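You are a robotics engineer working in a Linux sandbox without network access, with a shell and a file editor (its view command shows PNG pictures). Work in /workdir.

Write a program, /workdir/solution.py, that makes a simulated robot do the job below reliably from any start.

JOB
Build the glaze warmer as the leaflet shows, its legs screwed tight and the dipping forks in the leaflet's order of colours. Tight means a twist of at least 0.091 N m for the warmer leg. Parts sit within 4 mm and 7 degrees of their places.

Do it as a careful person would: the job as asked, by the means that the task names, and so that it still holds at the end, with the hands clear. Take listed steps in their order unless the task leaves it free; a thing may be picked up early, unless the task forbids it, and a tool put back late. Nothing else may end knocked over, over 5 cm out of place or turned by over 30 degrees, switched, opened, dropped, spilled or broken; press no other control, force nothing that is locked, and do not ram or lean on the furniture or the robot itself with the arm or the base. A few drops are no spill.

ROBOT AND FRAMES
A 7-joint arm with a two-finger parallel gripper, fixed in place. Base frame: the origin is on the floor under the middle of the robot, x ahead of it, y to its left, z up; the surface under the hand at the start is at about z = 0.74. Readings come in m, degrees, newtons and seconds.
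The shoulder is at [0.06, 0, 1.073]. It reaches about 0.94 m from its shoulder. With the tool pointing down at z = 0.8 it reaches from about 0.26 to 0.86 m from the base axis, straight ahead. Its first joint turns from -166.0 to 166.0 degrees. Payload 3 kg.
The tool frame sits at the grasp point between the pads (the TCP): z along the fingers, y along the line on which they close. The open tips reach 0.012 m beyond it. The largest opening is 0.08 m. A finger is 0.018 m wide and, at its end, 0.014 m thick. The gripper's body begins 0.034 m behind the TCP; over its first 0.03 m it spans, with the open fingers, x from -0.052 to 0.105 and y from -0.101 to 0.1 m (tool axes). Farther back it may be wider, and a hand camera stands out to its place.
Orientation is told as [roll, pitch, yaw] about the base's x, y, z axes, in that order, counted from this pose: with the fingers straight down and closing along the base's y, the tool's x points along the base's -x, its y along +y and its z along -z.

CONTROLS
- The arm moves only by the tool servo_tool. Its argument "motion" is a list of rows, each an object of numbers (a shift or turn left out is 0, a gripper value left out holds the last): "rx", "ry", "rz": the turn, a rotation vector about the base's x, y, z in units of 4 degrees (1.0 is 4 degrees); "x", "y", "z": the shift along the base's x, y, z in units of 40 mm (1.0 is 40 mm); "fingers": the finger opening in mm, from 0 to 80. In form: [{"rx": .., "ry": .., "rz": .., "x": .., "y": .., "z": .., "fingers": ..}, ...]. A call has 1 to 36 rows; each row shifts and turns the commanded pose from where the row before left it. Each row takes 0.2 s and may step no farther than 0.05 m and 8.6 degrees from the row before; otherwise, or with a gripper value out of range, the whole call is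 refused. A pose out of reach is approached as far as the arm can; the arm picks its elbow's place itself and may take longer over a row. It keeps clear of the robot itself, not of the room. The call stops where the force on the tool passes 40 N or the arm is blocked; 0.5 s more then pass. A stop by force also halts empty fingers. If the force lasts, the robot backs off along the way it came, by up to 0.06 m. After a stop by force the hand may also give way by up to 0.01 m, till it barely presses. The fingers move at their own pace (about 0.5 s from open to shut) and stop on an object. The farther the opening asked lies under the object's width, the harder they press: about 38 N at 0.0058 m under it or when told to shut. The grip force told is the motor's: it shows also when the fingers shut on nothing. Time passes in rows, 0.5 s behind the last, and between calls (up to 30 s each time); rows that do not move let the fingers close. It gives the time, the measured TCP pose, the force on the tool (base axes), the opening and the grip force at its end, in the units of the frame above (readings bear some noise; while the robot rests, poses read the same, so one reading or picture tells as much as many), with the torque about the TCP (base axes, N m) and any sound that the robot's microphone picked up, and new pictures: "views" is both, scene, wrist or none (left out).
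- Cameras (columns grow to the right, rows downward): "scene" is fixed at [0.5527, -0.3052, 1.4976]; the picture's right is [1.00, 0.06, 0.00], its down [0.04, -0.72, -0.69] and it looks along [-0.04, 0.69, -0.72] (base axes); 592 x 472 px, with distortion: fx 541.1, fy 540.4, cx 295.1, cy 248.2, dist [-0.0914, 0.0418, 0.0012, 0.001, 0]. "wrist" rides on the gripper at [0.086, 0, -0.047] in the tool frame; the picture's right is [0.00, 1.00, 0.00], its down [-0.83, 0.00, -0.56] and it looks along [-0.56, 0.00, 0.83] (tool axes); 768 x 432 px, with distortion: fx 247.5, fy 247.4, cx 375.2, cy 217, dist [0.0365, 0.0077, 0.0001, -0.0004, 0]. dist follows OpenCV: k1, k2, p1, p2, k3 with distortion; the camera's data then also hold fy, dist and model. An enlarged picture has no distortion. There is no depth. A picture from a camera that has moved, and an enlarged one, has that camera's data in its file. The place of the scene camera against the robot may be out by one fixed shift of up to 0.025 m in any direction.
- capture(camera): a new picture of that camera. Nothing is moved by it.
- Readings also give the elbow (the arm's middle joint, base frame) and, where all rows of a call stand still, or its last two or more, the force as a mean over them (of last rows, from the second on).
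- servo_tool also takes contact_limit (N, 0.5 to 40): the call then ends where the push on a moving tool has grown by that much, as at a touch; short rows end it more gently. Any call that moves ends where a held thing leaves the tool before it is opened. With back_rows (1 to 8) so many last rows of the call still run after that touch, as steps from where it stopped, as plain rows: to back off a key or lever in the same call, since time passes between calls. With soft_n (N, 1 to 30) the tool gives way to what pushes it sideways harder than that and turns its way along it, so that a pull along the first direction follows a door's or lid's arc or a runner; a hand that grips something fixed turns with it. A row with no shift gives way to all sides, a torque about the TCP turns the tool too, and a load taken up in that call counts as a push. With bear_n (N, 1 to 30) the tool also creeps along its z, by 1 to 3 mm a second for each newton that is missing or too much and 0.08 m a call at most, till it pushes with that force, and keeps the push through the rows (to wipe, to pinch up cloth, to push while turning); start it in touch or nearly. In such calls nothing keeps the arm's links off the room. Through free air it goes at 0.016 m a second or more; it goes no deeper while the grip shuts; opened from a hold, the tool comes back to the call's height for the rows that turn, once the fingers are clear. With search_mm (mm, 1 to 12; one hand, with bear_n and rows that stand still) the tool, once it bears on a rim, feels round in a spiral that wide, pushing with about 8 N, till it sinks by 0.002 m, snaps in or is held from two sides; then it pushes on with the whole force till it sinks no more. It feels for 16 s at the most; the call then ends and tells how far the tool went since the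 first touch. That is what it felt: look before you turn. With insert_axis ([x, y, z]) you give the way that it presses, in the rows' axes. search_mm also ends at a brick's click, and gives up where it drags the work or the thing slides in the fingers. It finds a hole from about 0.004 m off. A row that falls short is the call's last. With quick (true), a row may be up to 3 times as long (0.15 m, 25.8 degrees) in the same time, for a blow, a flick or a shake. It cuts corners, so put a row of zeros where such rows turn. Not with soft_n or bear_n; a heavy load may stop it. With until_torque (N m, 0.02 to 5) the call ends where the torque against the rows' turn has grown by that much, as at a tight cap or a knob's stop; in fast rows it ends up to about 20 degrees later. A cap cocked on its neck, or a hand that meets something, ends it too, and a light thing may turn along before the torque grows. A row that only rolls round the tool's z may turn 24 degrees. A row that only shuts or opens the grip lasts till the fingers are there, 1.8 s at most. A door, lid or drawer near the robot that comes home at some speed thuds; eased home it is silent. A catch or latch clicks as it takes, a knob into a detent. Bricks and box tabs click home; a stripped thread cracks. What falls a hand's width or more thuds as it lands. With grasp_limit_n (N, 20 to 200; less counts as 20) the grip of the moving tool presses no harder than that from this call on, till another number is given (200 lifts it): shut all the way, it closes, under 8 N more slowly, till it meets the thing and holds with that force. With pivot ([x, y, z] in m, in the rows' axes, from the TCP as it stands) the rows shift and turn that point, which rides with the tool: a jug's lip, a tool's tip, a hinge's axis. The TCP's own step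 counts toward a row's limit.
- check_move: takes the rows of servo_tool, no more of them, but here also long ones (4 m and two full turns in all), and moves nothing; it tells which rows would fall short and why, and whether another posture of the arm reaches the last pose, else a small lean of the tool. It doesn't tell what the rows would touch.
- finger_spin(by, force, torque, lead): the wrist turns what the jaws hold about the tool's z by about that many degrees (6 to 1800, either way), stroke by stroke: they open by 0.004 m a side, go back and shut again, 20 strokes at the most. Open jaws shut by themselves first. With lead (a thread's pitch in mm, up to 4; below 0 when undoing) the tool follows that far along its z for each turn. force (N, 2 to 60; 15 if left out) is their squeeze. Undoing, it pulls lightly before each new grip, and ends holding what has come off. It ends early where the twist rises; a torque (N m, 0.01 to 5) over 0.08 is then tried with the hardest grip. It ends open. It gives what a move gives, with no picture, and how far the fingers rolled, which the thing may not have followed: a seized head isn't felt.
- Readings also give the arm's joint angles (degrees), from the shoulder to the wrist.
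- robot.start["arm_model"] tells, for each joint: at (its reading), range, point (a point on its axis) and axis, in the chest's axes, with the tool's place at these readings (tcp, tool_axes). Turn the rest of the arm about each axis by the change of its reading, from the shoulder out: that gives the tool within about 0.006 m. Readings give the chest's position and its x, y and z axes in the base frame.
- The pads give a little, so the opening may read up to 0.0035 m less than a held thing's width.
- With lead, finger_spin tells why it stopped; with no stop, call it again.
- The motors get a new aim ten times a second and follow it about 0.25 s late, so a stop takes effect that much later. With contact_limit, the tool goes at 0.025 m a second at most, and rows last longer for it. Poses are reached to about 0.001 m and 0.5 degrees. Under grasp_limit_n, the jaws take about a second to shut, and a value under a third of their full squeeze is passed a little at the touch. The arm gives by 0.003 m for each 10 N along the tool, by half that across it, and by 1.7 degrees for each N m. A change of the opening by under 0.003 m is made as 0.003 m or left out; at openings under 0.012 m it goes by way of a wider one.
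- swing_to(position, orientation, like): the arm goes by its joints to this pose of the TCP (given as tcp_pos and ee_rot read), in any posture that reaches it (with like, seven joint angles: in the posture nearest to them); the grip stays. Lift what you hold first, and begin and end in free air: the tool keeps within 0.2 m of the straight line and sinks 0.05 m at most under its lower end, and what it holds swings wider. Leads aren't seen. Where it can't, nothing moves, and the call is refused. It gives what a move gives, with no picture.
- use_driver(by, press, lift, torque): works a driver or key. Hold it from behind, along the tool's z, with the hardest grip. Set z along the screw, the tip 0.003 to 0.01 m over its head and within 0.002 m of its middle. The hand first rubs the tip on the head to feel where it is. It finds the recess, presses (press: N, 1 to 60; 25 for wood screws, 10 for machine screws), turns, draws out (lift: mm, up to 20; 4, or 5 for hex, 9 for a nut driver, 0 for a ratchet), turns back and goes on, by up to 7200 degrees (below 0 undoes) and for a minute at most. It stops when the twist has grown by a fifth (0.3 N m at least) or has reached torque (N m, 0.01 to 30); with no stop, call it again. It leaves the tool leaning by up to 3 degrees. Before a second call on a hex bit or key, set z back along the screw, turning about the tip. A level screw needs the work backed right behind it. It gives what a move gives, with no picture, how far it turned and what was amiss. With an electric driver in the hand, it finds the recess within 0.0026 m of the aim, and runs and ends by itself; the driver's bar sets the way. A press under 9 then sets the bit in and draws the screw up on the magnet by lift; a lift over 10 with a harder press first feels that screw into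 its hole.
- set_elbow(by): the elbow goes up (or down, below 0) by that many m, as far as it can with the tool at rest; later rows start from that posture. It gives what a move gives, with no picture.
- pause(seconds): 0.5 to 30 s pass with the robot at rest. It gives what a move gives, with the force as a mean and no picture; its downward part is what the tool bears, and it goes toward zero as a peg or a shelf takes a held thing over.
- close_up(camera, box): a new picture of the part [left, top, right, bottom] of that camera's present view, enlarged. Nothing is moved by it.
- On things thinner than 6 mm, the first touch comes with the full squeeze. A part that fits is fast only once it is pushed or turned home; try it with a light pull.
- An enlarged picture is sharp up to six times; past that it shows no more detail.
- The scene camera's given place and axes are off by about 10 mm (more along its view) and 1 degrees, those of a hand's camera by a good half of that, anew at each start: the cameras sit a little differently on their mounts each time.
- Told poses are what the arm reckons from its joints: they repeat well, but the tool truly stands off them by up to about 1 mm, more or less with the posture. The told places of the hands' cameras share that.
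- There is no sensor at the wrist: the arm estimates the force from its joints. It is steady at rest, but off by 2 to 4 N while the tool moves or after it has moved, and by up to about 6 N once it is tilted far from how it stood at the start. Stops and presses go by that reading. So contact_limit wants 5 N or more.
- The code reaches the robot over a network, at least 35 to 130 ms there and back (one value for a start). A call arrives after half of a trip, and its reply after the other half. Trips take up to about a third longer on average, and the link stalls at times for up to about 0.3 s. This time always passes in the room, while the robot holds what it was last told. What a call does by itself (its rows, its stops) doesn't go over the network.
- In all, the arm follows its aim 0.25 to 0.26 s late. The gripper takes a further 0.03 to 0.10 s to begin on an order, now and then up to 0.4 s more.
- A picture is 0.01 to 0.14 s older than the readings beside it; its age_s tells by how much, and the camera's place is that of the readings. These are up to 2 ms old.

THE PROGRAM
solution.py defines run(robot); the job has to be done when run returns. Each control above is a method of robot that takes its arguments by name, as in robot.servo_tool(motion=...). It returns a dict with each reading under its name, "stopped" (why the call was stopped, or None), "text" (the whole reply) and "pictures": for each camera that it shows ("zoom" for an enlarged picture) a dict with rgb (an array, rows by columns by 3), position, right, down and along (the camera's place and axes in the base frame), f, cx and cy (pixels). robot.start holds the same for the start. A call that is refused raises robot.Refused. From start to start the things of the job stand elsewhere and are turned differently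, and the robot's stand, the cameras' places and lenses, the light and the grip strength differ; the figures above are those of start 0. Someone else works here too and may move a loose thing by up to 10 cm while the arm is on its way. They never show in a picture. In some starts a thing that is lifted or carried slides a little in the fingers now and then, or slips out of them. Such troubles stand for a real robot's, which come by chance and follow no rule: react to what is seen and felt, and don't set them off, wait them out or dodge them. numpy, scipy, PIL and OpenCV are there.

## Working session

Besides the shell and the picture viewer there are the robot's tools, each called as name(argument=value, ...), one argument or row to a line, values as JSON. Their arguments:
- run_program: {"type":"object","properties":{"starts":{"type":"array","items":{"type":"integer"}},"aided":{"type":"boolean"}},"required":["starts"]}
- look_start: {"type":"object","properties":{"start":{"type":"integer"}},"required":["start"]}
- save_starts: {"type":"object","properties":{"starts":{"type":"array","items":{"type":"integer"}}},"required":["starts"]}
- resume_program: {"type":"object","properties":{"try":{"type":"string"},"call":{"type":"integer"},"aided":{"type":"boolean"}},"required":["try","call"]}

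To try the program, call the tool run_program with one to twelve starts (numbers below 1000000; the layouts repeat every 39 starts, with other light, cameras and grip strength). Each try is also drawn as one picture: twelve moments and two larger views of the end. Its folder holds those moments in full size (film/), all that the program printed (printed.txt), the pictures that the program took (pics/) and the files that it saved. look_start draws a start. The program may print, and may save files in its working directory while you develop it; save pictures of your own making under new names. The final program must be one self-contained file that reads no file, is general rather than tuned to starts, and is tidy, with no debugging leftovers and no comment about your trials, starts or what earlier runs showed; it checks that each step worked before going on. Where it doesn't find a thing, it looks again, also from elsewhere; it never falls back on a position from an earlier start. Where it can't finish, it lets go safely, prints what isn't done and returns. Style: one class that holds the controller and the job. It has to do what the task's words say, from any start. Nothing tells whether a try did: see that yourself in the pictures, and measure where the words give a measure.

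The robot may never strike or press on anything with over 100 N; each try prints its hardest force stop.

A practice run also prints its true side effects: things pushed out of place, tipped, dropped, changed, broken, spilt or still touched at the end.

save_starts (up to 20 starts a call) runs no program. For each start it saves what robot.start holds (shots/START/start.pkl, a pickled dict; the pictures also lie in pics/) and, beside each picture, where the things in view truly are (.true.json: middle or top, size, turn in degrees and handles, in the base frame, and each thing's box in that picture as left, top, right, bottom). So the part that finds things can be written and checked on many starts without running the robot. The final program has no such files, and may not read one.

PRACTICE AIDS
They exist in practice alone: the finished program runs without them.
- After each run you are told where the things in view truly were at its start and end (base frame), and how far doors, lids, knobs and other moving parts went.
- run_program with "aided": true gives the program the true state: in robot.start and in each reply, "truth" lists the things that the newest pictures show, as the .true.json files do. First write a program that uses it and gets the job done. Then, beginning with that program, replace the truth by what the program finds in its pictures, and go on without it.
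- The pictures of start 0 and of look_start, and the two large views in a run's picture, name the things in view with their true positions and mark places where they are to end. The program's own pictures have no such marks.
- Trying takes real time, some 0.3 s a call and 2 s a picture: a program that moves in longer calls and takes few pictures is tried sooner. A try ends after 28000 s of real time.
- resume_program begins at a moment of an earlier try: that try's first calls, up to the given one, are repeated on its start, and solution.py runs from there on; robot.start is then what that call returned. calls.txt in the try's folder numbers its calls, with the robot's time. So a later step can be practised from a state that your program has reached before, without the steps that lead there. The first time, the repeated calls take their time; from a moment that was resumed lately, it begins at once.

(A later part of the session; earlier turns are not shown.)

```bash
cd /workdir; cat dev/p1_head.py
```

```text
"""Builds the glaze warmer as its leaflet shows, guided by the hand camera."""
from itertools import product
from types import SimpleNamespace

import cv2
import numpy as np
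from scipy.optimize import least_squares
from scipy.spatial.transform import Rotation

MM = 0.001
UP = np.array([0.0, 0.0, 1.0])
FINGERS_DOWN = np.diag([-1.0, 1.0, -1.0])
SHOULDER = np.array([0.06, 0.0, 1.073])
WRIST_BACK, WRIST_ASIDE, ARM_LENGTH = 0.207, 0.088, 0.714
WRIST_MIDDLE, WRIST_SPAN = 45, 142
CAMERA_PLACE = np.array([0.086, 0.0, -0.047])
CAMERA_VIEW = np.array([-0.56, 0.0, 0.8285])
PAD_MIDDLE, PAD_HALF = 0.003, 0.009
WORKTOP = 0.74
BOARD, SLAB = 0.010, 0.016

# The hand without its fingers, as boxes in the tool frame (x0, x1, y0, y1, z0, z1 in mm).
HAND = MM * np.array([(-25, 25, -103, 103, -52, -34), (-31, 31, -103, 103, -110, -52),
                      (-54, -28, -25, 25, -90, -44), (66, 108, -17, 17, -88, -46),
                      (28, 80, -8, 8, -106, -72), (-55, 55, -55, 55, -300, -110)])

# Colours as ranges of log(red / green) and log(blue / green), the base's slate being neutral.
COLOURS = {"grey": (-0.08, 0.16, -0.22, 0.06), "brass": (0.03, 0.80, -4.0, -0.70),
           "copper": (0.46, 1.6, -2.0, -0.42), "red": (0.50, 3.0, -0.45, 0.06),
           "pink": (0.25, 0.95, 0.08, 0.45), "blue": (-3.0, -0.22, 0.25, 3.0),
           "green": (-3.0, -0.30, -2.0, -0.10), "yellow": (0.0, 0.34, -4.0, -0.85)}
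FORK_COLOURS = ("blue", "green", "yellow", "pink")
PARTS = {**{colour + " fork": 1 for colour in FORK_COLOURS},
         "leg": 4, "pot": 1, "cup": 2, "screen": 1, "lid": 1, "holder": 1, "tealight": 1, "plate": 1}

LEG_HOLES = [(x, y) for x in (-43, 43) for y in (-43, 43)]
CUP_HOLES = [(145, -34), (145, 34)]
FORK_HOLES = [(78, y) for y in (-42, -14, 14, 42)]
RECESS, HOLDER_FLOOR, PLATE_TOP = 7, 10, 65
THREAD_PITCH, THREAD_TURNS = 1.0, 3
TIGHT = 0.091
ALL_ROUND = range(0, 360, 10)

# The leaflet's sheet, and where the pot stands in its plan (mm from the foot edge's middle).
SHEET_WIDTH, SHEET_HEIGHT, SHEET_LEAN = 430, 315, np.radians(32)
PLAN_POT = (80, 44)


def shape(tubes=(), boxes=(), bores=(), rings=(), lines=(), rods=(), **traits):
    """A kind of thing, from measures in mm.

    Its body is tubes (r0, r1, z0, z1) and boxes less bores (x, y, r). Its visible edges are
    rings (x, y, z, r), lines (start, end) and the flanks of rods (start, end, r, core), whose
    section is a core box of those half sizes, rounded by r.
    """
    traits = {"holds": [(0, yaw) for yaw in ALL_ROUND], "walls": (), "drop": 0, "round": True,
              "slim": False, "tail": None, **traits}
    kind = SimpleNamespace(tubes=MM * np.reshape(tubes, (-1, 4)), boxes=MM * np.reshape(boxes, (-1, 6)),
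                           bores=MM * np.reshape(bores, (-1, 3)), **traits)
    points, tangents, radii, cores, cloud = ([np.zeros((0, 3))] for _ in range(5))
    for x, y, z, r in rings:
        spokes = circle(int(np.clip(2.5 * r, 16, 64)))
        points.append([x, y, z] + r * spokes)
        tangents.append(np.cross(UP, spokes))
        radii.append(0 * spokes)
        cores.append(0 * spokes)
    flanks = [(a, b, side * r, core) for a, b, r, core in rods for side in (-1, 1)]
    for a, b, r, core in [(a, b, 0, 0) for a, b in lines] + flanks:
        along = np.subtract(b, a, dtype=float)
        count = int(np.clip(np.linalg.norm(along) / 3, 4, 30))
        points.append(a + np.outer((np.arange(count) + 0.5) / count, along))
        tangents.append(np.tile(unit(along), (count, 1)))
        radii.append(np.full((count, 3), r))
        cores.append(np.full((count, 3), core))
    for r0, r1, z0, z1 in tubes:
        for r, z in [(r1, z) for z in steps(z0, z1, 8)] + [(r, z1) for r in steps(r0, r1, 8)]:
            cloud.append(r * circle(max(6, int(1.3 * r))) + z * UP)
    for x0, x1, y0, y1, _, z1 in boxes:
        cloud.append(np.array(list(product(steps(x0, x1, 7), steps(y0, y1, 7), [z1]))))
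    kind.points, kind.radii, kind.cores, kind.cloud = (MM * np.vstack(a) for a in (points, radii, cores, cloud))
    kind.tangents = np.vstack(tangents)
    for x, y, r in kind.bores:
        kind.cloud = kind.cloud[np.hypot(*(kind.cloud[:, :2] - [x, y]).T) > r]
    kind.bounds = np.vstack([kind.boxes] + [(-r, r, -r, r, z0, z1) for _, r, z0, z1 in kind.tubes])
    kind.top = kind.bounds[:, 5].max()
    return kind


def unit(v):
    return v / (np.linalg.norm(v, axis=-1, keepdims=True) + 1e-12)


def steps(a, b, most):
    return np.linspace(a, b, int(np.ceil(abs(b - a) / most)) + 1)


def circle(count):
    angle = np.arange(count) * 2 * np.pi / count
    return np.column_stack([np.cos(angle), np.sin(angle), 0 * angle])


def border(x0, x1, y0, y1):
    corners = [(x0, y0, 0), (x1, y0, 0), (x1, y1, 0), (x0, y1, 0)]
    return [(corners[i - 1], corners[i]) for i in range(4)]


def upright(z0, z1, r):
    return (0, 0, z0), (0, 0, z1), r, 0


def fork(colour):
    return shape(tubes=[(0, 6.9, 54, 107.4), (0, 4.5, 44, 54), (0, 2, 0, 44)],
                 rings=[(0, 0, 107.3, 5.05), (0, 0, 54, 6.87)], rods=[upright(56, 101, 6.83)],
                 patches=[(colour, z, 0, 4) for z in (68, 86, 104)], rims=[(105, 7)], stands=7,
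                 width=13.8, tips=80, slack=17, entry=55, slim=True)


# For the parts: patches (colour, z, r0, r1) and rims (z, r) show them from afar, a tail (colour,
# points) shows which way they face, and they stand that high over the board. width lies between
# the pads, whose tips reach down to tips; a part may slide by slack and still be held well; slim
# ones lie in the pads' grooves. A part first meets what takes it entry over its seat, and is let
# go drop over it.
KINDS = {
    "base": shape(boxes=[(-75, 185, -70, 70, -16, 0)], lines=border(-75, 185, -70, 70),
                  rings=[(0, 0, 0, 22.9)] + [(x, y, 0, 3.3) for x, y in LEG_HOLES]
                  + [(x, y, 0, 24.2) for x, y in CUP_HOLES], round=False),
    "leg": shape(tubes=[(0, 8, 6, 66), (0, 3, 0, 77)], rings=[(0, 0, 66, 8), (0, 0, 6, 8)],
                 rods=[upright(8, 27, 8), upright(46, 65, 8), upright(68, 74, 3)],
                 patches=[("brass", z, 0, 6) for z in (22, 44, 66)], rims=[(66, 8)], stands=10,
                 width=16, tips=40, slack=17, entry=3, drop=THREAD_TURNS * THREAD_PITCH, slim=True),
    "holder": shape(tubes=[(19.7, 22.5, 0, 18), (0, 22.5, 0, HOLDER_FLOOR)],
                    rings=[(0, 0, 18, 22.5), (0, 0, 18, 19.7), (0, 0, 1, 22.5)], rods=[upright(2, 17, 22.5)],
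                    patches=[("brass", 18, 0, 21)], rims=[(18, 22.5)], stands=0,
                    width=45, tips=RECESS + 1.5, slack=6, entry=RECESS),
    "tealight": shape(tubes=[(0, 18.9, 0, 16)], rings=[(0, 0, 16, 18.9), (0, 0, 0.5, 18.9)],
                      rods=[upright(1, 15, 18.9)], patches=[("white", 16, 0, 16)], rims=[(16, 18.9)],
                      stands=0, width=38, tips=7, slack=6, entry=16 - HOLDER_FLOOR, drop=2),
    "screen": shape(tubes=[(24.1, 27, 0, 32)], rings=[(0, 0, 32, 27), (0, 0, 32, 24.1), (0, 0, 0, 27)],
                    rods=[upright(1, 31, 27)], patches=[("copper", 32, 24.3, 26.7)],
                    rims=[(32, 27), (32, 24.1)], stands=0, width=54, tips=15, slack=11,
                    entry=16 + HOLDER_FLOOR - RECESS, walls=ALL_ROUND),
    "plate": shape(boxes=[(-56, 94, -56, 56, -5, 0)], bores=[(0, 0, 30.9)], lines=border(-56, 94, -56, 56),
                   rings=[(0, 0, 0, 30.9)] + [(x, y, 0, 3.85) for x, y in LEG_HOLES]
                   + [(x, y, 0, 5.2) for x, y in FORK_HOLES],
                   patches=[("grey", 0, 34, 50), ("warm", 0, 0, 24)], rims=[(0, 30.9)], stands=19,
                   tail=("grey", [(x, y, 0) for x in (58, 66, 89) for y in (-50, -28, 0, 28, 50)]),
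                   width=26, tips=-11.5, slack=7, entry=11, round=False,
                   holds=[(y, yaw) for y in (-42.8, 42.8) for yaw in (0, 180)]),
    "cup": shape(tubes=[(24, 27, 10, 34), (0, 23.5, 0, 10)], rings=[(0, 0, 34, 27), (0, 0, 34, 24)],
                 rods=[upright(16, 33, 27)], patches=[("white", 34, 24.3, 26.7), ("grey", 34, 0, 21)],
                 rims=[(34, 27), (34, 24)], stands=0, width=54, tips=21, slack=8, entry=RECESS,
                 walls=ALL_ROUND),
    "pot": shape(tubes=[(34, 36.9, 14, 50), (0, 36.9, 14, 17), (0, 30, 0, 14)], boxes=[(-88, -38, -5, 5, 33, 43)],
                 rings=[(0, 0, 49.7, 36.9), (0, 0, 50, 34), (0, 0, 14, 36.9)],
                 rods=[upright(16, 48, 36.9), ((-83, 0, 38), (-43, 0, 38), 2.5, (0, 3.9, 3.4))],
                 patches=[("red", 50, 34.3, 36.7), ("grey", 50, 0, 31)], rims=[(50, 36.9), (50, 34)],
                 tail=("red", [(-x, 0, 41) for x in range(46, 85, 3)]), stands=0,
                 width=75, tips=28, slack=14, entry=14, round=False, walls=range(-135, 136, 15),
                 holds=[(0, side + yaw) for side in (0, 180) for yaw in range(-56, 57, 8)]),
    "lid": shape(tubes=[(0, 37, 6, 9), (0, 20, 9, 12), (0, 7.5, 9, 31), (0, 33, 0, 6)],
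                 rings=[(0, 0, 8.7, 37.1), (0, 0, 31, 6)], rods=[upright(15, 29, 7.5)],
                 patches=[("red", 9, 0, 34)], rims=[(9, 37)], stands=0,
                 width=15, tips=15, slack=10, entry=6),
    **{colour + " fork": fork(colour) for colour in FORK_COLOURS},
    "board": shape(boxes=[(0, 0, 0, 0, 0, 0)]),
    "leg rack": shape(boxes=[(-92, 92, -20, 20, 0, 16)]),
    "fork rack": shape(boxes=[(-92, 92, -21, 21, 0, 61)]),
    "plate rest": shape(boxes=[(-45, 80, -5, 5, 0, 14), (-45, -33, -45, 45, 0, 14), (58, 80, -45, 45, 0, 14)]),
    "leaflet": shape(boxes=[(-SHEET_WIDTH / 2, SHEET_WIDTH / 2, 0, SHEET_HEIGHT, -3, 0)]),
}


def wrap(degrees):
    return (degrees + 180) % 360 - 180


def frame(position, axes=np.eye(3)):
    pose = np.eye(4)
    pose[:3, :3], pose[:3, 3] = axes, position
    return pose


def turn(yaw, pitch=0.0, roll=0.0):
    return Rotation.from_euler("xyz", [roll, pitch, yaw], degrees=True).as_matrix()


def tool_axes(yaw, pitch=0.0, roll=0.0):
    return turn(yaw, pitch, roll) @ FINGERS_DOWN


def twist(values):
    return frame(values[:3], Rotation.from_rotvec(values[3:]).as_matrix())


def carry(pose, points):
    return points @ pose[:3, :3].T + pose[:3, 3]


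def local(pose, points):
    return (points - pose[:3, 3]) @ pose[:3, :3]


def shifted(pose, offset):
    return frame(pose[:3, 3] + offset, pose[:3, :3])


def yaw_of(pose):
    return np.degrees(np.arctan2(pose[1, 0], pose[0, 0]))


def lean_of(pose):
    return np.degrees(np.arccos(np.clip(pose[2, 2], -1, 1)))


def heading(degrees):
    return turn(degrees)[:, 0]


def bearing(position):
    return np.degrees(np.arctan2(position[1] - SHOULDER[1], position[0] - SHOULDER[0]))


def apart(a, b):
    return np.linalg.norm((a - b)[..., :2], axis=-1)


def levelled(pose, level):
    return at_level(frame(pose[:3, 3], turn(yaw_of(pose))), level)


def misfit(kind, a, b):
    """How far the thing's edges lie apart at most in the two poses."""
    return np.linalg.norm(carry(a, kind.points) - carry(b, kind.points), axis=1).max()


def at_level(pose, level):
    return shifted(pose, (level - pose[2, 3]) * UP)


def angles_of(tool):
    """The tool's yaw, pitch and roll, the yaw counted the way that the wrist can turn."""
    roll, pitch, yaw = Rotation.from_matrix(tool[:3, :3] @ FINGERS_DOWN).as_euler("xyz", degrees=True)
    middle = bearing(tool[:3, 3]) + WRIST_MIDDLE
    return np.array([middle + wrap(yaw - middle), pitch, roll])


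def stretch(tool):
    """How far the arm has to stretch from its shoulder for this pose."""
    arm = tool[:3, 3] - WRIST_BACK * tool[:3, 2] - SHOULDER
    along = arm @ tool[:3, 2]
    return np.hypot(along, np.sqrt(arm @ arm - along ** 2) - WRIST_ASIDE)


def reachable(tool):
    return stretch(tool) < ARM_LENGTH and abs(angles_of(tool)[0] - bearing(tool[:3, 3]) - WRIST_MIDDLE) < WRIST_SPAN


def drawn_in(tool):
    """The pose, brought so near that the tool can turn there at will."""
    return shifted(tool, -max(0.0, apart(tool[:3, 3], SHOULDER) - 0.68) * heading(bearing(tool[:3, 3])))


def path(start, end, stride=0.03, eased=True):
    """The poses after start on the straight way to end."""
    a, b, way = angles_of(start), angles_of(end), end[:3, 3] - start[:3, 3]
    count = int(np.ceil(max(1.0, np.linalg.norm(way) / stride, np.linalg.norm(b - a) / 5)))
    shares = np.arange(1, count + 1) / count
    return [frame(start[:3, 3] + share * way, tool_axes(*(a + share * (b - a))))
            for share in (shares ** 2 * (3 - 2 * shares) if eased else shares)]


def row_between(a, b):
    spin = Rotation.from_matrix(b[:3, :3] @ a[:3, :3].T).as_rotvec(degrees=True)
    return dict(zip(("x", "y", "z", "rx", "ry", "rz"), np.r_[(b[:3, 3] - a[:3, 3]) / 0.04, spin / 4].tolist()))


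def hold(reach, width, shut=None):
    """A way to hold a thing: the tool's pose in its frame before and after the fingers shut."""
    return SimpleNamespace(reach=reach, shut=reach if shut is None else shut, width=width)


def pads_at(point, axes):
    return frame(point, axes) @ frame(-PAD_MIDDLE * UP)


def grasps(kind, pitch):
    """The holds across the thing with this lean of the tool."""
    lean = np.radians(abs(pitch))
    height = kind.tips * MM + PAD_HALF * (np.cos(lean) + np.sin(lean))
    return [hold(pads_at([0, y * MM, height], tool_axes(yaw, pitch)), kind.width * MM) for y, yaw in kind.holds]


def pinches(kind, roll):
    """The holds on a vessel's wall with this lean of the tool; the vessel tips to meet the pads."""
    found = []
    for angle, side in product(kind.walls if roll >= 0 else (), (-1, 1)):
        inner, outer, _, top = kind.tubes[0]
        point, yaw = (inner + outer) / 2 * heading(angle) + (top - PAD_HALF) * UP, angle + 90 * side
        found.append(hold(pads_at(point, tool_axes(yaw, 0, side * roll)), outer - inner, pads_at(point, tool_axes(yaw))))
    return found


def jaws(held, spare):
    """The opening that leaves spare (mm) on each side of the hold."""
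    skew = np.linalg.norm(held.reach[:3, 2] - held.shut[:3, 2])
    return min(0.08, max(0.014, held.width + 2 * spare * MM + 2 * PAD_HALF * skew))


def box_distance(boxes, points):
    """Each point's distance from the nearest of the boxes; below 0 inside."""
    gap = np.maximum(boxes[:, 0::2] - points[..., None, :], points[..., None, :] - boxes[:, 1::2])
    return (np.linalg.norm(np.maximum(gap, 0), axis=-1) + np.minimum(gap.max(-1), 0)).min(-1)


def corners(boxes):
    return np.array([c for box in boxes for c in product(box[0:2], box[2:4], box[4:6])])


def finger_boxes(opening):
    gap = opening / 2 / MM
    one = [(-10, 10, gap, gap + 14.5, -6, 12), (-11, 11, gap + 9, gap + 21, -16, -6),
           (-12, 12, gap + 14, gap + 27, -34, -16)]
    return MM * np.array(one + [(x0, x1, -y1, -y0, z0, z1) for x0, x1, y0, y1, z0, z1 in one])


def inside(kind, points, skin):
    """Which points, in the thing's frame, lie deeper in its body than skin."""
    radius, height = np.hypot(points[..., 0], points[..., 1]), points[..., 2]
    hit = np.zeros(height.shape, bool)
    for r0, r1, z0, z1 in kind.tubes:
        hit |= (radius > r0 + skin * (r0 > 0)) & (radius < r1 - skin) & (height > z0 + skin) & (height < z1 - skin)
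    for box in kind.boxes:
        hit |= np.all((points > box[0::2] + skin) & (points < box[1::2] - skin), axis=-1)
    for x, y, r in kind.bores:
        hit &= np.hypot(points[..., 0] - x, points[..., 1] - y) > r + skin
    return hit


def outline(kind, pose, eye):
    """Points and tangents of the thing's edges as seen from eye, in the base frame."""
    sight = local(pose, eye) - kind.points
    sight -= kind.tangents * np.sum(sight * kind.tangents, axis=1, keepdims=True)
    sine = np.minimum(np.abs(kind.radii) / (np.linalg.norm(sight, axis=1, keepdims=True) + 1e-9), 1)
    flank = kind.radii * np.sqrt(1 - sine ** 2) * np.cross(kind.tangents, unit(sight))
    points = kind.points + flank + np.abs(kind.radii) * sine * unit(sight) + kind.cores * np.sign(flank)
    return carry(pose, points), kind.tangents @ pose[:3, :3].T


def project(view, points):
    q = local(view.pose, points)
    depth = np.maximum(q[..., 2], 1e-3)
    x, y = np.clip(q[..., 0] / depth, -3, 3), np.clip(q[..., 1] / depth, -3, 3)
    k1, k2, p1, p2, _ = view.dist
    r = x * x + y * y
    gain = 1 + k1 * r + k2 * r * r
    bent = [x * gain + 2 * p1 * x * y + p2 * (r + 2 * x * x), y * gain + p1 * (r + 2 * y * y) + 2 * p2 * x * y]
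    return np.stack(bent, -1) * view.focal + view.centre


def on_level(view, pixels, level):
    """Where the sight lines through these pixels meet the height level."""
    lens = np.array([[view.focal[0], 0, view.centre[0]], [0, view.focal[1], view.centre[1]], [0, 0, 1]])
    flat = cv2.undistortPoints(np.array(pixels, float).reshape(-1, 1, 2), lens, view.dist).reshape(-1, 2)
    rays = np.column_stack([flat, np.ones(len(flat))]) @ view.pose[:3, :3].T
    return view.pose[:3, 3] + rays * ((level - view.pose[2, 3]) / np.minimum(rays[:, 2], -1e-3))[:, None]


def in_picture(view, pixels, margin=2):
    return np.all((pixels > margin) & (pixels < np.array(view.rgb.shape[1::-1]) - 1 - margin), axis=-1)


def sample(image, pixels, method=cv2.INTER_LINEAR):
    pixels = np.clip(pixels, -9, 9999).astype(np.float32)
    return cv2.remap(image, pixels[..., 0], pixels[..., 1], method, borderMode=cv2.BORDER_REPLICATE)


def edge_field(image, floor):
    """Each pixel's edge direction as a doubled angle, of length 1 for an edge well over floor."""
    gx, gy = (cv2.Sobel(image, cv2.CV_32F, *order, scale=1 / 8) for order in ((1, 0), (0, 1)))
    xx, yy, xy = (gx * gx).sum(-1), (gy * gy).sum(-1), (gx * gy).sum(-1)
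    return np.dstack([xx - yy, 2 * xy]) / (xx + yy + floor ** 2)[..., None]


def normals(view, points, tangents):
    pixels = project(view, points)
    along = unit(project(view, points + 1e-4 * tangents) - pixels)
    return pixels, np.stack([along[..., 1], -along[..., 0]], -1)


def nearest_edges(view, points, tangents, window):
    """For each model point: the edge pixel within window (m) across it, its normal, and if there is one."""
    pixels, across = normals(view, points, tangents)
    span = max(2.0, window * view.focal[0] / np.median(local(view.pose, points)[:, 2]))
    offsets = np.arange(-np.ceil(span) - 1.5, np.ceil(span) + 1.6, 0.5)
    profile = sample(view.tone, pixels[:, None] + across[:, None] * offsets[:, None], cv2.INTER_CUBIC)
    slope = np.linalg.norm(profile[:, 2:] - profile[:, :-2], axis=2)
    before, at, after, offsets = slope[:, :-2], slope[:, 1:-1], slope[:, 2:], offsets[2:-2]
    merit = np.where((at >= before) & (at >= after), at * np.exp(-(offsets / span) ** 2), 0)
    best = np.arange(len(points)), merit.argmax(1)
    bend = np.minimum(before[best] - 2 * at[best] + after[best], -1e-6)
    offset = offsets[best[1]] + 0.25 * np.clip((before[best] - after[best]) / bend, -1, 1)
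    found = (merit[best] > 0) & (at[best] > view.faint) & in_picture(view, pixels, span)
    return pixels + across * offset[:, None], across, found


def disc_kernel(r0, r1, cell):
    size = int(r1 / cell) + 2
    radius = cell * np.hypot(*np.mgrid[-size:size + 1, -size:size + 1])
    kernel = np.clip((r1 - radius) / cell + 0.5, 0, 1) * np.clip((radius - r0) / cell + 0.5 + (r0 == 0), 0, 1)
    return (kernel / kernel.sum()).astype(np.float32)


def peaks(score, count, spacing):
    """The (row, column) of the highest separate peaks."""
    score, found = score.copy(), []
    for _ in range(count):
        row, column = np.unravel_index(score.argmax(), score.shape)
        found.append((row, column))
        cv2.circle(score, (int(column), int(row)), int(spacing), -1e3, -1)
    return found


def floor_grid(low, high, cell):
    x, y = np.meshgrid(np.arange(low[0], high[0], cell), np.arange(low[1], high[1], cell))
    return np.dstack([x, y, 0 * x])


def blobs(mask, least):
    """Centre and area of each patch of the mask, the largest first."""
    _, _, stats, centres = cv2.connectedComponentsWithStats(mask.astype(np.uint8))
    found = [(centre, area) for centre, area in zip(centres[1:], stats[1:, cv2.CC_STAT_AREA]) if area >= least]
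    return sorted(found, key=lambda blob: -blob[1])
```

```bash
cd /workdir; cat dev/p2_see.py
```

```text
class GlazeWarmer:
    """The robot's controller and the job."""

    def __init__(self, robot):
        self.robot = robot
        self.mount = np.eye(4)
        self.slate = np.full(3, 110.0)
        self.things = []
        self.held, self.hold, self.grip = None, None, None
        self.base = self.thing("base", frame([0, 0, WORKTOP + BOARD + SLAB]))
        self.ground = self.thing("board", np.eye(4))
        self.fork_order, self.floor, self.lost_at = None, None, None
        self.note(robot.start)
        self.wide = self.view(robot.start["pictures"]["wrist"])

    @staticmethod
    def thing(name, pose):
        return SimpleNamespace(name=name, kind=KINDS[name], pose=pose, home=pose, seat=None, tight=False)

    @property
    def board(self):
        return self.base.pose[2, 3] - SLAB

    def named(self, name):
        return [thing for thing in self.things if thing.name == name]

    # ---- Pictures ----

    def view(self, picture, on_hand=True):
        left, _, right = np.linalg.svd(np.column_stack([picture[axis] for axis in ("right", "down", "along")]))
        told = frame(picture["position"], left @ right)
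        rough = 16 * np.sqrt(picture["rgb"].astype(np.float32))
        tone = cv2.GaussianBlur(rough, (0, 0), 1.0)
        grain = np.median(np.linalg.norm(tone[:, 1:] - tone[:, :-1], axis=2))
        return SimpleNamespace(rgb=picture["rgb"], tone=tone, faint=max(2.5, 3 * grain), told=told,
                               pose=told @ self.mount if on_hand else told, field=None,
                               focal=np.array([picture["f"], picture.get("fy", picture["f"])]),
                               centre=np.array([picture["cx"], picture["cy"]]),
                               dist=np.array(picture.get("dist", np.zeros(5)), float),
                               tool=self.tool, opening=self.opening)

    def capture(self):
        return self.view(self.robot.capture(camera="wrist")["pictures"]["wrist"])

    def enlarge(self, low, high):
        """A close-up of the hand camera that holds the pixels from low to high."""
        size = np.array(self.wide.rgb.shape[1::-1], float)
        low, high = np.clip(low, 0, size), np.clip(high, 0, size)
        half = size / 2 * np.clip(np.max((high - low) / size), 1 / 5.5, 0.9)
        middle = np.clip((low + high) / 2, half, size - half)
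        box = [int(round(v)) for v in (*(middle - half), *(middle + half))]
        return self.view(self.robot.close_up(camera="wrist", box=box)["pictures"]["zoom"])

    def close_up(self, points, margin=0.012):
        """A close-up of these points and of the margin round them."""
        self.wide.pose = self.tool @ np.linalg.inv(self.wide.tool) @ self.wide.told @ self.mount
        pixels = project(self.wide, points)
        pad = margin * self.wide.focal[0] / np.median(local(self.wide.pose, points)[:, 2])
        return self.enlarge(pixels.min(0) - pad, pixels.max(0) + pad)

    def coloured(self, rgb, colour):
        """Which pixels have this colour."""
        balanced = rgb * (self.slate[1] / self.slate) + 8
        red, blue = np.log(balanced[..., 0] / balanced[..., 1]), np.log(balanced[..., 2] / balanced[..., 1])
        if colour == "warm":
            return red - blue > 0.25
        r0, r1, b0, b1 = COLOURS["grey" if colour == "white" else colour]
        lit = balanced.max(-1) > (1.35 if colour == "white" else 0.3) * self.slate[1]
        return lit & (red > r0) & (red < r1) & (blue > b0) & (blue < b1)

    # ---- Fitting a thing's edges to pictures ----

    def visible(self, view, thing, pose):
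        """Which of the thing's edge points the view shows, the fingers and other things considered."""
        def in_the_way(other):
            ends = local(other.pose, corners(np.column_stack([rays.min((0, 1)), rays.max((0, 1))]).reshape(1, 6)))
            return np.any(np.all((other.kind.bounds[:, 0::2] < ends.max(0)) & (other.kind.bounds[:, 1::2] > ends.min(0)), 1))

        eye = view.pose[:3, 3]
        points, _ = outline(thing.kind, pose, eye)
        seen = in_picture(view, project(view, points), 4) & (local(view.pose, points)[:, 2] > 0.02)
        if not seen.any():
            return seen
        sight, length = unit(eye - points[seen])[:, None], np.linalg.norm(eye - points[seen], axis=1)[:, None]
        rays = points[seen, None] + sight * np.minimum(length, np.arange(MM, 0.22, 1.5 * MM))[..., None]
        hidden = inside(thing.kind, local(pose, rays), 0.4 * MM).any(1)
        for other in self.things:
            if other is not thing and other.name != "plate rest" and in_the_way(other):
                skin = -1.0 * MM if len(other.kind.tubes) else 1.5 * MM
                hidden |= inside(other.kind, local(other.pose, rays), skin).any(1)
        near_hand = points[seen, None] + sight * (length - np.arange(0.06, 0.125, 2 * MM)).clip(0)[..., None]
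        hidden |= box_distance(finger_boxes(view.opening), local(view.tool, near_hand)).min(1) < 0.7 * MM
        seen[seen] = ~hidden
        return seen

    def best_of(self, views, thing, middle, poses, blur):
        """Of the poses round middle, the one whose outline lies best on the edges, blurred by blur (m)."""
        poses = np.array(poses)
        total = np.zeros(len(poses))
        for view in views:
            seen = self.visible(view, thing, middle) | (not thing.kind.round and thing is not self.held)
            if seen.sum() < 8:
                continue
            if view.field is None:
                view.field = edge_field(view.tone, 1.5 * view.faint)
            field = cv2.GaussianBlur(view.field, (0, 0), max(
                0.5, blur * view.focal[0] / max(0.05, local(view.pose, middle[:3, 3])[2])))
            points, tangents = outline(thing.kind, middle, view.pose[:3, 3])
            points, tangents = local(middle, points[seen][::2]), tangents[seen][::2] @ middle[:3, :3]
            axes = poses[:, :3, :3].transpose(0, 2, 1)
            pixels, across = normals(view, points @ axes + poses[:, None, :3, 3], tangents @ axes)
            edge = sample(field, pixels) * in_picture(view, pixels)[..., None]
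            x, y = across[..., 0], across[..., 1]
            total += np.sum(edge[..., 0] * (x * x - y * y) + edge[..., 1] * 2 * x * y, axis=1)
        return poses[total.argmax()]

    def refine(self, views, thing, pose, spread, pivot=None, windows=(1.5, 1.0, 0.7, 0.5)):
        """Draws the pose onto the views' edges, and tells which share of its outline lies on one.

        spread gives the likely shifts (mm) and turns (degrees) in the frame pivot.
        """
        pivot = frame(pose[:3, 3]) if pivot is None else pivot
        spread = np.r_[MM * np.array(spread[:3]), np.radians(spread[3:])]
        sights = [(view, self.visible(view, thing, pose)) for view in views]
        sights = [(view, seen) for view, seen in sights if seen.sum() >= 8]
        if not sights:
            return pose, 0.0
        start, change = np.linalg.inv(pivot) @ pose, np.zeros(6)
        for window in (*windows, windows[-1]):
            pose = pivot @ twist(change) @ start
            slopes, misses, hits = [], [], []
            for view, seen in sights:
                points, tangents = (a[seen] for a in outline(thing.kind, pose, view.pose[:3, 3]))
                edges, across, found = nearest_edges(view, points, tangents, window * MM)
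                pixels, arm = project(view, points), points - pivot[:3, 3]
                blur = np.maximum(0.6, 0.2 * MM * view.focal[0] / local(view.pose, points)[:, 2])
                motions = [*pivot[:3, :3].T, *(np.cross(axis, arm) for axis in pivot[:3, :3].T)]
                slope = np.column_stack([np.sum((project(view, points + 1e-5 * motion) - pixels) * across, 1)
                                         for motion in motions]) / 1e-5
                miss = np.sum((edges - pixels) * across, 1) / blur
                slopes.append((slope / blur[:, None] * spread)[found])
                misses.append(miss[found])
                hits.append(found & (np.abs(miss) < 2))
            slope, miss, step = np.vstack(slopes), np.concatenate(misses), np.zeros(6)
            for _ in range(5):
                weight = min(1.0, 40 / max(len(miss), 1)) / (1 + ((miss - slope @ step) / (2 * window)) ** 2)
                step = np.linalg.solve(slope.T @ (weight[:, None] * slope) + np.eye(6),
                                       slope.T @ (weight * miss) - change / np.maximum(spread, 1e-12))
            change = change + step * spread
        return pivot @ twist(change) @ start, np.concatenate(hits).mean()

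    def facing(self, views, thing, pose):
        """Turns the pose about its upright till the thing's tail lies where the views show it."""
        colour, marks = thing.kind.tail
        poses = np.array([pose @ frame([0, 0, 0], turn(angle)) for angle in range(0, 360, 2)])
        points, votes = np.array([carry(pose, MM * np.array(marks)) for pose in poses]), 0
        for view in views:
            pixels = project(view, points)
            votes = votes + (self.coloured(sample(view.rgb, pixels), colour) & in_picture(view, pixels)).sum(1)
        return self.best_of(views, thing, pose, poses[votes >= 0.7 * votes.max()], MM)

    def settle(self, views, thing, pose, within, depths=(0,)):
        """Fits a standing thing within that distance (m) of the pose, nearer or farther by depths (mm)."""
        sight = pose[:3, 3] - views[0].pose[:3, 3]
        cell = max(within / 7, 0.6 * MM)
        span = steps(-within, within, cell)
        pose = self.best_of(views, thing, pose, [shifted(pose, [x, y, 0] + sight / sight[2] * z * MM)
                                                 for z in depths for x in span for y in span], 0.6 * cell)
        if thing.kind.tail:
            pose = self.facing(views, thing, pose)
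        if not thing.kind.round:
            pose = self.best_of(views, thing, pose, [pose @ frame([0, 0, 0], turn(a)) for a in steps(-6, 6, 0.5)], cell)
        return self.refine(views, thing, pose, (3, 3, 0.5 if thing.kind.slim else 1.5, 0, 0, 0 if thing.kind.round else 3))

    # ---- Finding things ----

    def spot_base(self, view, low, high, cell):
        """The base's pose from the pattern of its three dark recesses, or None."""
        grid = floor_grid(low, high, cell) + self.base.pose[2, 3] * UP
        pixels = project(view, grid)
        flat = np.log(sample(view.rgb, pixels).astype(np.float32) + 10)
        light, tint = flat.mean(-1), np.abs(flat[..., 0] - flat[..., 2])
        pit, rim = disc_kernel(0, 0.019, cell), disc_kernel(0.027, 0.034, cell)
        around = cv2.filter2D(light, -1, rim)
        uneven = np.sqrt(np.maximum(cv2.filter2D(light ** 2, -1, rim) - around ** 2, 0))
        dark = around - cv2.filter2D(light, -1, pit) - uneven - cv2.filter2D(tint, -1, rim)
        dark *= in_picture(view, pixels)
        spots = [(grid[at], dark[at]) for at in peaks(dark, 12, 0.03 / cell) if dark[at] > 0.05]
        best, most = None, 0.0
        for (a, dark_a), (b, dark_b), (c, dark_c) in product(spots, repeat=3):
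            towards = (b + c) / 2 - a
            pose = frame(a, turn(np.degrees(np.arctan2(towards[1], towards[0]))))
            miss = np.abs(local(pose, np.array([b, c]))[:, :2] - MM * np.array(CUP_HOLES)).max()
            if miss < 0.014 and min(dark_a, dark_b, dark_c) > most:
                best, most = shifted(pose, (towards - 0.145 * unit(towards)) * 2 / 3), min(dark_a, dark_b, dark_c)
        return best

    def calibrate(self, views):
        """Fits the camera's true place on its mount and the base's pose to views from several sides."""
        def arrange(values):
            self.mount = twist(values[:6])
            self.base.pose = shifted(start, values[6:9]) @ frame([0, 0, 0], turn(np.degrees(values[9])))
            for view in views:
                view.pose = view.told @ self.mount

        def misses(values):
            arrange(values)
            points = carry(self.base.pose, self.base.kind.points)
            return np.concatenate([np.sum((project(view, points[index]) - edges) * across, 1)
                                   for view, index, edges, across in marks] + [30 * values[:6]])

        start, values = self.base.pose, np.zeros(10)
        fitted = [self.settle([view], self.base, self.settle([view], self.base, start, 0.025)[0], 0.004,
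                              steps(-18, 18, 3))[0] for view in views]
        marks = []
        for view, pose in zip(views, fitted):
            pose, share = self.refine([view], self.base, pose, (5, 5, 8, 1.5, 1.5, 2), windows=(3, 2, 1.2, 0.7))
            if share > 0.6:
                index = np.flatnonzero(self.visible(view, self.base, pose))
                points, tangents = (a[index] for a in outline(self.base.kind, pose, view.pose[:3, 3]))
                edges, across, found = nearest_edges(view, points, tangents, 0.7 * MM)
                marks.append((view, index[found], edges[found], across[found]))
        if len(marks) < max(4, len(views) - 1):
            return False
        for scale in (10.0, 0.7):
            fit = least_squares(misses, values, loss="soft_l1", f_scale=scale, x_scale=MM)
            values = fit.x
        arrange(values)
        slate = carry(self.base.pose, MM * ([80, 0, 0] + 22 * circle(40)))
        self.slate = np.mean([np.median(sample(view.rgb, project(view, slate)[None])[0], 0)
                              for view, *_ in marks], axis=0)
        return np.median(np.abs(fit.fun)) < 1.0

    def unclaimed(self, view, kind):
        """The pixels that no known thing covers that is at least as tall as this kind."""
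        free = np.ones(view.rgb.shape[:2], np.float32)
        for thing in self.things:
            if len(thing.kind.tubes) and thing.kind.top >= kind.top:
                pixels = project(view, carry(thing.pose, thing.kind.cloud))
                if in_picture(view, pixels).any():
                    cv2.fillConvexPoly(free, cv2.convexHull(pixels.astype(np.int32)), 0)
        return free

    def likelihood(self, views, kind, grid, cell):
        """For each place on the grid, how well the views show this kind standing there."""
        total, weights = np.zeros(grid.shape[:2], np.float32), 1e-3
        for view in views:
            ground, colour, edge = grid + (self.board + kind.stands * MM) * UP, 1.0, 0.0
            for name, z, r0, r1 in kind.patches:
                mask = self.coloured(view.rgb, name) * self.unclaimed(view, kind)
                flat = sample(mask, project(view, ground + z * MM * UP))
                colour = colour * cv2.filter2D(flat, -1, disc_kernel(r0 * MM, r1 * MM, cell)).clip(0)
            for z, r in kind.rims:
                pixels = project(view, ground + z * MM * UP)
                field = edge_field(sample(view.tone, pixels), 3 * view.faint)
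                ring = disc_kernel(r * MM - cell / 2, r * MM + cell / 2, cell)
                y, x = np.mgrid[:len(ring), :len(ring)] - len(ring) // 2
                for channel, wave in enumerate((np.cos, np.sin)):
                    kernel = (ring * wave(2 * np.arctan2(y, x))).astype(np.float32)
                    edge = edge + cv2.filter2D(field[..., channel], -1, kernel) / len(kind.rims)
            whole = cv2.filter2D(in_picture(view, pixels).astype(np.float32), -1, ring) > 0.9
            weight = whole * (0.3 / np.linalg.norm(ground - view.pose[:3, 3], axis=-1)) ** 4
            total += weight * colour ** (1 / len(kind.patches)) * edge.clip(0)
            weights = weights + weight
        return (total / weights).astype(np.float32)

    def detect(self, views, name, count):
        """Up to count poses at which the views show such a thing standing, known things apart."""
        probe, cell = self.thing(name, np.eye(4)), 1.5 * MM
        others = [thing.pose[:3, 3] for thing in self.things if len(thing.kind.tubes)]
        eyes = np.array([view.pose[:3, 3] for view in views])
        middles = np.vstack([on_level(view, [np.array(view.rgb.shape[1::-1]) / 2], self.board) for view in views])
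        area = np.vstack([eyes, middles])
        grid = floor_grid(area.min(0) - 0.27, area.max(0) + 0.27, cell)
        score, found = self.likelihood(views, probe.kind, grid, cell), []
        for at in peaks(score, count + 4, 0.02 / cell):
            if score[at] < max(0.12, 0.3 * score.max()) or any(apart(grid[at], o) < 0.015 for o in others):
                continue
            pose = frame(grid[at] + (self.board + probe.kind.stands * MM) * UP)
            near = sorted((view for view in views if in_picture(view, project(view, pose[:3, 3]), 15)),
                          key=lambda view: apart(view.pose[:3, 3], pose[:3, 3]))[:2]
            if not near:
                continue
            if probe.kind.tail:
                pose = self.facing(near, probe, pose)
            fits = [self.settle([view], probe, pose, 0.003) for view in near]
            share = np.mean([share for _, share in fits])
            if share > 0.4:
                found.append((score[at] * share, fits[0][0]))
        return [pose for _, pose in sorted(found, key=lambda entry: -entry[0])[:count]]

    def read_plan(self, view):
        """Reads the forks' order and the leaflet's pose from a close-up of the plan from above."""
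        red = cv2.morphologyEx(self.coloured(view.rgb, "red").astype(np.uint8), cv2.MORPH_CLOSE, np.ones((7, 7)))
        depth = cv2.distanceTransform(red, cv2.DIST_L2, 5)
        depth[~in_picture(view, np.dstack(np.indices(depth.shape)[::-1]), min(depth.shape) / 4)] = 0
        radius = depth.max()
        if radius < 10:
            return None
        core = cv2.morphologyEx(red, cv2.MORPH_OPEN, (disc_kernel(0, 0.5 * radius, 1) > 0).astype(np.uint8))
        deepest = np.array(np.unravel_index(depth.argmax(), depth.shape)[::-1])
        pot = min(blobs(core, 1), key=lambda blob: np.linalg.norm(blob[0] - deepest))[0]
        dots = [[centre for centre, area in blobs(self.coloured(view.rgb, colour), 0.02 * radius ** 2)
                 if area < 0.4 * radius ** 2 and 1.5 < np.linalg.norm(centre - pot) / radius < 4][:6]
                for colour in FORK_COLOURS]
        plan = np.array([(0, 0, 1)] + [(x, y, 1) for x, y in FORK_HOLES], float)
        for chosen in product(*dots):
            middle = np.mean(chosen, axis=0)
            leftward = np.array([middle[1] - pot[1], pot[0] - middle[0]])
            order = np.argsort(np.array(chosen) @ leftward)
            marks = np.vstack([pot, np.array(chosen)[order]])
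            mapping = np.linalg.lstsq(plan, marks, rcond=None)[0]
            scales = np.linalg.svd(mapping[:2], compute_uv=False) * 37.5 / radius
            if np.abs(plan @ mapping - marks).max() < 0.08 * radius and 0.7 < scales[1] <= scales[0] < 1.8:
                level = self.board - BOARD + PLAN_POT[1] * MM * np.cos(SHEET_LEAN)
                a, b = on_level(view, [pot, middle], level)
                axes = turn(np.degrees(np.arctan2(b[1] - a[1], b[0] - a[0])), 0, 90 - np.degrees(SHEET_LEAN))
                return [FORK_COLOURS[i] for i in order], frame(a - axes[:, :2] @ PLAN_POT * MM, axes)
        return None
```

```bash
cd /workdir; sed -n 1,290p dev/p3_move.py
```

```text
    # ---- Moving ----

    def note(self, reply):
        """Takes the readings of a reply, and tells why the call was stopped, if it was."""
        self.reply = reply
        self.tool = frame(reply["tcp_pos"], tool_axes(*reply["ee_rot"][::-1]))
        self.opening = reply["gripper_width"]
        if self.held:
            self.held.pose = self.tool @ self.grip
        return reply.get("stopped")

    def follow(self, poses, opening=None, **options):
        """Takes the tool through the poses, one to a row, and tells why it stopped early, if it did."""
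        rows = [row_between(a, b) for a, b in zip([self.tool] + poses, poses)]
        if opening is not None:
            rows[0]["fingers"] = opening / MM
        for first in range(0, len(rows), 36):
            stopped = self.note(self.robot.servo_tool(motion=rows[first:first + 36], **options))
            if self.held and self.opening < MM:
                thing, self.held = self.held, None
                self.lose(thing, "slipped out of the fingers")
            if stopped:
                return stopped
        return None

    def move(self, *goals, opening=None):
        """Goes through free air, straight from goal to goal."""
        poses = [self.tool]
        for goal in goals:
            if goal is goals[-1] or np.abs(goal - poses[-1]).max() > 0.002:
                poses += path(poses[-1], goal)
        stopped = self.follow(poses[1:], opening)
        if stopped:
            raise RuntimeError(f"the arm was stopped: {stopped}")

    def feel_to(self, goal, force, stride):
        """Goes to the goal in short strides, and tells whether a touch ended that."""
        return bool(self.follow(path(self.tool, goal, stride, eased=False), contact_limit=force))

    def set_fingers(self, opening):
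        self.note(self.robot.servo_tool(motion=[{"fingers": opening / MM}]))

    def obstacles(self, but=None):
        return np.vstack([np.zeros((0, 3))] + [carry(thing.pose, thing.kind.cloud) for thing in self.things
                                               if thing is not but and thing is not self.held])

    def clearance(self, tool, opening, points, load=False):
        """How far the hand stays from the points that it reaches down to (0.03 m at most).

        With load, the held thing counts too, and so does the height over lower points and the board.
        """
        parts = [(tool, np.vstack([HAND, finger_boxes(opening)]))]
        if load and self.held:
            parts.append((tool @ self.grip, self.held.kind.bounds))
        lowest = min(carry(pose, corners(boxes))[:, 2].min() for pose, boxes in parts)
        points = points[(points[:, 2] > lowest - (0.03 if load else 0.5 * MM)) & (apart(points, tool[:3, 3]) < 0.25)]
        room = min(box_distance(boxes, local(pose, points)).min(initial=0.03) for pose, boxes in parts)
        return min(room, lowest - self.board) if load or lowest < self.board + 0.002 else room

    def route(self, goal, opening=None):
        """The corners of a level way to over the goal that clears all in its path; a load is kept low."""
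        points, opening = self.obstacles(), max(self.opening, opening or 0)
        ways, straight = [[self.tool, goal]], path(self.tool, goal, 0.012, eased=False)
        if max(map(stretch, straight)) > max(ARM_LENGTH - 0.01, stretch(self.tool), stretch(goal)) + MM:
            ways = [[self.tool, drawn_in(self.tool), drawn_in(goal), goal]]
        elif self.held:
            side = np.cross(UP, unit(goal[:3, 3] - self.tool[:3, 3]))
            bends = [shifted(straight[int(share * len(straight))], aside * side)
                     for aside in (0.035, -0.035, 0.07, -0.07, 0.11, -0.11) for share in (0.3, 0.55, 0.8)]
            ways += [[self.tool, bend, goal] for bend in bends
                     if self.on_board(bend[:3, 3]) and stretch(bend) < ARM_LENGTH - 0.02]
        best, least = None, np.inf
        for way in ways:
            level = max(self.tool[2, 3], goal[2, 3])
            detour = 0.15 * sum(apart(a[:3, 3], b[:3, 3]) for a, b in zip(way, way[1:])) + 0.004 * len(way)
            for pose in way[:1] + [pose for a, b in zip(way, way[1:]) for pose in path(a, b, 0.012, eased=False)]:
                while level + detour < least and self.clearance(at_level(pose, level), opening, points, True) < 0.015:
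                    level += 0.005
            if level + detour < least:
                best, least = [at_level(pose, level) for pose in way], level + detour
        return best

    def travel(self, goal, opening=None):
        route = self.route(goal, opening)
        if opening is not None and route[0][2, 3] > self.tool[2, 3] + MM:
            self.move(route[0])
        self.move(*route, goal, opening=opening)

    def look_at(self, point, distance, yaw=None, pitch=10):
        """Sets the hand camera on the point, as nearly from the given side as the arm can."""
        yaw, points = bearing(point) if yaw is None else yaw, self.obstacles()
        for farther, lean, aside in product((0, 0.05, 0.1), range(0, 50, 10), (0, 20, -20)):
            axes = tool_axes(yaw + aside, pitch - lean)
            tool = frame(point - axes @ (CAMERA_PLACE + (distance + farther) * CAMERA_VIEW), axes)
            if reachable(tool) and stretch(tool) < ARM_LENGTH - 0.01 and self.clearance(tool, 0.08, points, True) > 0.02:
                return self.travel(tool, None if self.held else 0.08)
        raise RuntimeError("a place to look at is out of reach")

    # ---- Taking stock ----

    @property
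    def middle(self):
        return carry(self.base.pose, MM * np.array([55.0, 0, 0]))

    @property
    def outward(self):
        """The heading across the base, away from the robot."""
        return bearing(self.middle) + wrap(2 * (yaw_of(self.base.pose) + 90 - bearing(self.middle))) / 2

    def on_board(self, place):
        return cv2.pointPolygonTest(self.floor, place[:2].tolist(), True) > 0.025

    def first_views(self):
        yield self.wide
        yield self.view(self.robot.start["pictures"]["scene"], on_hand=False)
        ahead = bearing(self.tool[:3, 3])
        for aside in (0, 30, -30, 60, -60, 90, -90):
            self.look_at(SHOULDER * [1, 1, 0] + 0.6 * heading(ahead + aside) + WORKTOP * UP, 0.42)
            yield self.capture()

    def find_base(self):
        """Finds the base, and with its help the camera's place on the hand."""
        for view in self.first_views():
            pose = self.spot_base(view, (-0.9, -1), (1, 1), 0.004)
            if pose is None:
                continue
            self.base.pose = pose
            self.look_at(self.middle, 0.33, self.outward, 15)
            pose = self.spot_base(self.capture(), self.middle - 0.3, self.middle + 0.3, 0.002)
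            if pose is None:
                continue
            self.base.pose, self.things, views = pose, [self.base], []
            for distance, aside, pitch in ((0.33, 0, 15), (0.28, 0, 30), (0.3, -80, 10), (0.3, 100, 10), (0.22, 0, -5)):
                self.look_at(self.middle, distance, self.outward + aside, pitch)
                views.append(self.close_up(carry(self.base.pose, self.base.kind.points), 0.02))
            if self.calibrate(views):
                return
            self.things, self.mount = [], np.eye(4)
        raise RuntimeError("the base was not found")

    def read_leaflet(self):
        """Reads the forks' order off the leaflet's plan."""
        for aside, back in ((0, 0), (0.1, 0.04), (-0.1, 0.04), (0.25, 0), (-0.25, 0)):
            place = self.middle + aside * heading(self.outward - 90) - back * heading(self.outward) + 0.24 * UP
            self.travel(frame(place, tool_axes(self.outward, -25)), 0.08)
            view = self.capture()
            red = self.coloured(view.rgb, "red").astype(np.uint8)
            grey = cv2.blur(self.coloured(view.rgb, "grey").astype(np.float32), (51, 51))
            spots = [centre for centre, area in blobs(cv2.morphologyEx(red, cv2.MORPH_OPEN, np.ones((7, 7))), 80)]
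            for centre in sorted(spots, key=lambda centre: -grey[int(centre[1]), int(centre[0])])[:4]:
                plan = self.read_plan(self.enlarge(centre - [80, 40], centre + [80, 40]))
                if plan:
                    self.fork_order = plan[0]
                    self.things.append(self.thing("leaflet", plan[1]))
                    return
        raise RuntimeError("the leaflet could not be read")

    def look_round(self):
        """Sets of views: of the place where a part was lost, then of the whole board."""
        if self.lost_at is not None:
            views = []
            for aside, radius in ((0, 0.13), (70, 0.15), (-60, 0.25)):
                self.look_at(self.lost_at, 0.2 + radius, bearing(self.lost_at) + aside)
                views.append(self.close_up(self.lost_at + radius * circle(12)))
                yield views
        for places, aside in (((-0.28, 0, 0.28), 0), ((0.42, 0.14, -0.14, -0.42), 20), ((-0.35, -0.1, 0.1, 0.35), -30)):
            views = []
            for along in places:
                place = self.middle + along * heading(self.outward - 90) + 0.11 * heading(self.outward)
                self.look_at(place, 0.37, self.outward + aside, 0)
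                views.append(self.enlarge((115, 5), (635, 297)))
            yield views

    def missing(self):
        return {name: count - len(self.named(name)) for name, count in PARTS.items() if len(self.named(name)) < count}

    def survey(self):
        """Finds the parts that aren't accounted for."""
        rounds = self.look_round()
        while self.missing():
            views = next(rounds, None)
            if views is None:
                raise RuntimeError("not found: " + ", ".join(self.missing()))
            for name, count in self.missing().items():
                self.things += [self.thing(name, pose) for pose in self.detect(views, name, count)]

    def note_racks(self):
        """Adds the racks that the parts stand in, and the stretch of board that all of them span."""
        for rack, names in (("leg rack", ["leg"]), ("fork rack", [colour + " fork" for colour in FORK_COLOURS])):
            row = np.array([thing.pose[:3, 3] for name in names for thing in self.named(name)])
            x, y, _ = np.linalg.svd(row - row.mean(0))[2][0]
            pose = frame(row.mean(0), turn(np.degrees(np.arctan2(y, x))))
            self.things.append(self.thing(rack, at_level(pose, self.board)))
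        self.things.append(self.thing("plate rest", at_level(self.named("plate")[0].pose, self.board)))
        self.floor = cv2.convexHull(np.float32([point[:2] for thing in self.things if thing.name != "leaflet"
                                                for point in ([thing.pose[:3, 3]] if len(thing.kind.tubes)
                                                              else carry(thing.pose, corners(thing.kind.boxes)))]))

    def lose(self, thing, how):
        """Strikes a part off the stock, so that it is looked for again, and breaks off the work."""
        self.lost_at = at_level(thing.pose, self.board)[:3, 3]
        self.things = [other for other in self.things if other is not thing]
        raise RuntimeError(f"the {thing.name} {how}")

    def track_base(self):
        """Finds the base again, with all that it bears, within 0.12 m of where it was."""
        base, span = self.base, steps(-0.12, 0.12, 0.006)
        for aside in (0, 40, -40):
            self.look_at(self.middle, 0.38, self.outward + aside)
            view, pose = self.close_up(self.middle + 0.2 * circle(12)), base.pose
            for _ in range(2):
                pose, share = self.settle([view], base, self.settle([view], base, pose, 0.012)[0], 0.003)
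                if share > 0.6:
                    return self.shift(base, at_level(pose, base.pose[2, 3]))
                turned = [base.pose @ frame([0, 0, 0], turn(angle)) for angle in range(-30, 31, 3)]
                pose = self.best_of([view], base, base.pose, [
                    self.best_of([view], base, pose, [shifted(pose, [x, y, 0]) for x in span for y in span], 0.003)
                    for pose in turned], 0.003)
        raise RuntimeError("the base was not found again")

    # ---- Choosing a grasp ----

    def effort(self, tool, opening, points):
        """How awkward the pose is for the arm; infinite where it can't be taken."""
        room = self.clearance(tool, opening, points) if reachable(tool) else 0.0
        if room < 0.002:
            return np.inf
        aside = abs(angles_of(tool)[0] - bearing(tool[:3, 3]))
        return 30 * max(0.0, 1 - room / 0.014) ** 2 + 300 * max(0.0, stretch(tool) - 0.69) + aside / 45

    def plan(self, thing, seat, leans, ways=grasps):
        """The hold and the seat's turn that suit both taking the thing and setting it there; or None."""
        points, best, least = self.obstacles(but=thing), None, np.inf
        for lean in sorted({side * lean for lean in leans for side in (-1, 1)}, key=abs):
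            if 0.6 * abs(lean) >= least:
                break
            holds = ways(thing.kind, lean)
            taking = np.array([self.effort(thing.pose @ h.reach, jaws(h, 5), points) for h in holds])
            if np.isinf(taking).all():
                continue
            setting = np.array([self.effort(seat @ h.shut, jaws(h, 3), points) for h in holds])
            if thing.kind.round:
                a = taking.argmin()
                alike = [np.allclose(local(h.shut, 0 * UP), local(holds[a].shut, 0 * UP)) for h in holds]
                b = np.where(alike, setting, np.inf).argmin()
            else:
                a = b = (taking + setting).argmin()
            if taking[a] + setting[b] + 0.6 * abs(lean) < least:
                least = taking[a] + setting[b] + 0.6 * abs(lean)
                best = holds[a], holds[b].shut @ np.linalg.inv(holds[a].shut)
        return best

    def free_spot(self, thing):
        """An empty place on the board near the thing, where the arm can take it straight from above."""
        points, kind = self.obstacles(but=thing), thing.kind
        grid = floor_grid(self.floor[:, 0].min(0), self.floor[:, 0].max(0), 0.01).reshape(-1, 3) + self.board * UP
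        points, best, least = points[apart(points, SHOULDER) < 0.95], None, np.inf
        for place in grid[np.argsort(apart(grid, thing.pose[:3, 3]))]:
            pose, way = frame(place, thing.pose[:3, :3]), apart(place, thing.pose[:3, 3])
            if 40 * way > least:
                break
            if apart(place, SHOULDER) > 0.76 or not self.on_board(place):
                continue
            room = box_distance(kind.bounds, local(pose, points * [1, 1, 0] + (self.board + 0.01) * UP)).min()
            if room > 0.012:
                cost = 40 * way + 300 * max(0.0, 0.035 - room) + min(
                    self.effort(pose @ h.reach, jaws(h, 5), points) for h in grasps(kind, 0)[::3])
                if cost < least:
                    best, least = pose, cost
        return best

    # ---- Taking and setting ----

    def take(self, thing, held, seat):
        """Grips the thing and lifts it to carry it to the seat; False if it lies otherwise than was planned for."""
        kind, planned = thing.kind, thing.pose
        for _ in range(4):
            self.travel(at_level(thing.pose @ held.reach, thing.pose[2, 3] + kind.top + 0.04), jaws(held, 5))
            sweep = np.hypot(*kind.cloud[:, :2].T).max() * circle(12) + kind.top * UP
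            view = self.close_up(carry(thing.pose, np.vstack([kind.cloud, sweep])))
            pose, share = self.settle([view], thing, thing.pose, 0.008)
            if share < 0.6:
                self.lose(thing, "is not where it was")
            off, thing.pose, thing.home = misfit(kind, pose, thing.pose), pose, pose
            if misfit(kind, pose, planned) > 0.012:
                return False
            if off < 0.005:
                break
        tool = thing.pose @ held.reach
```

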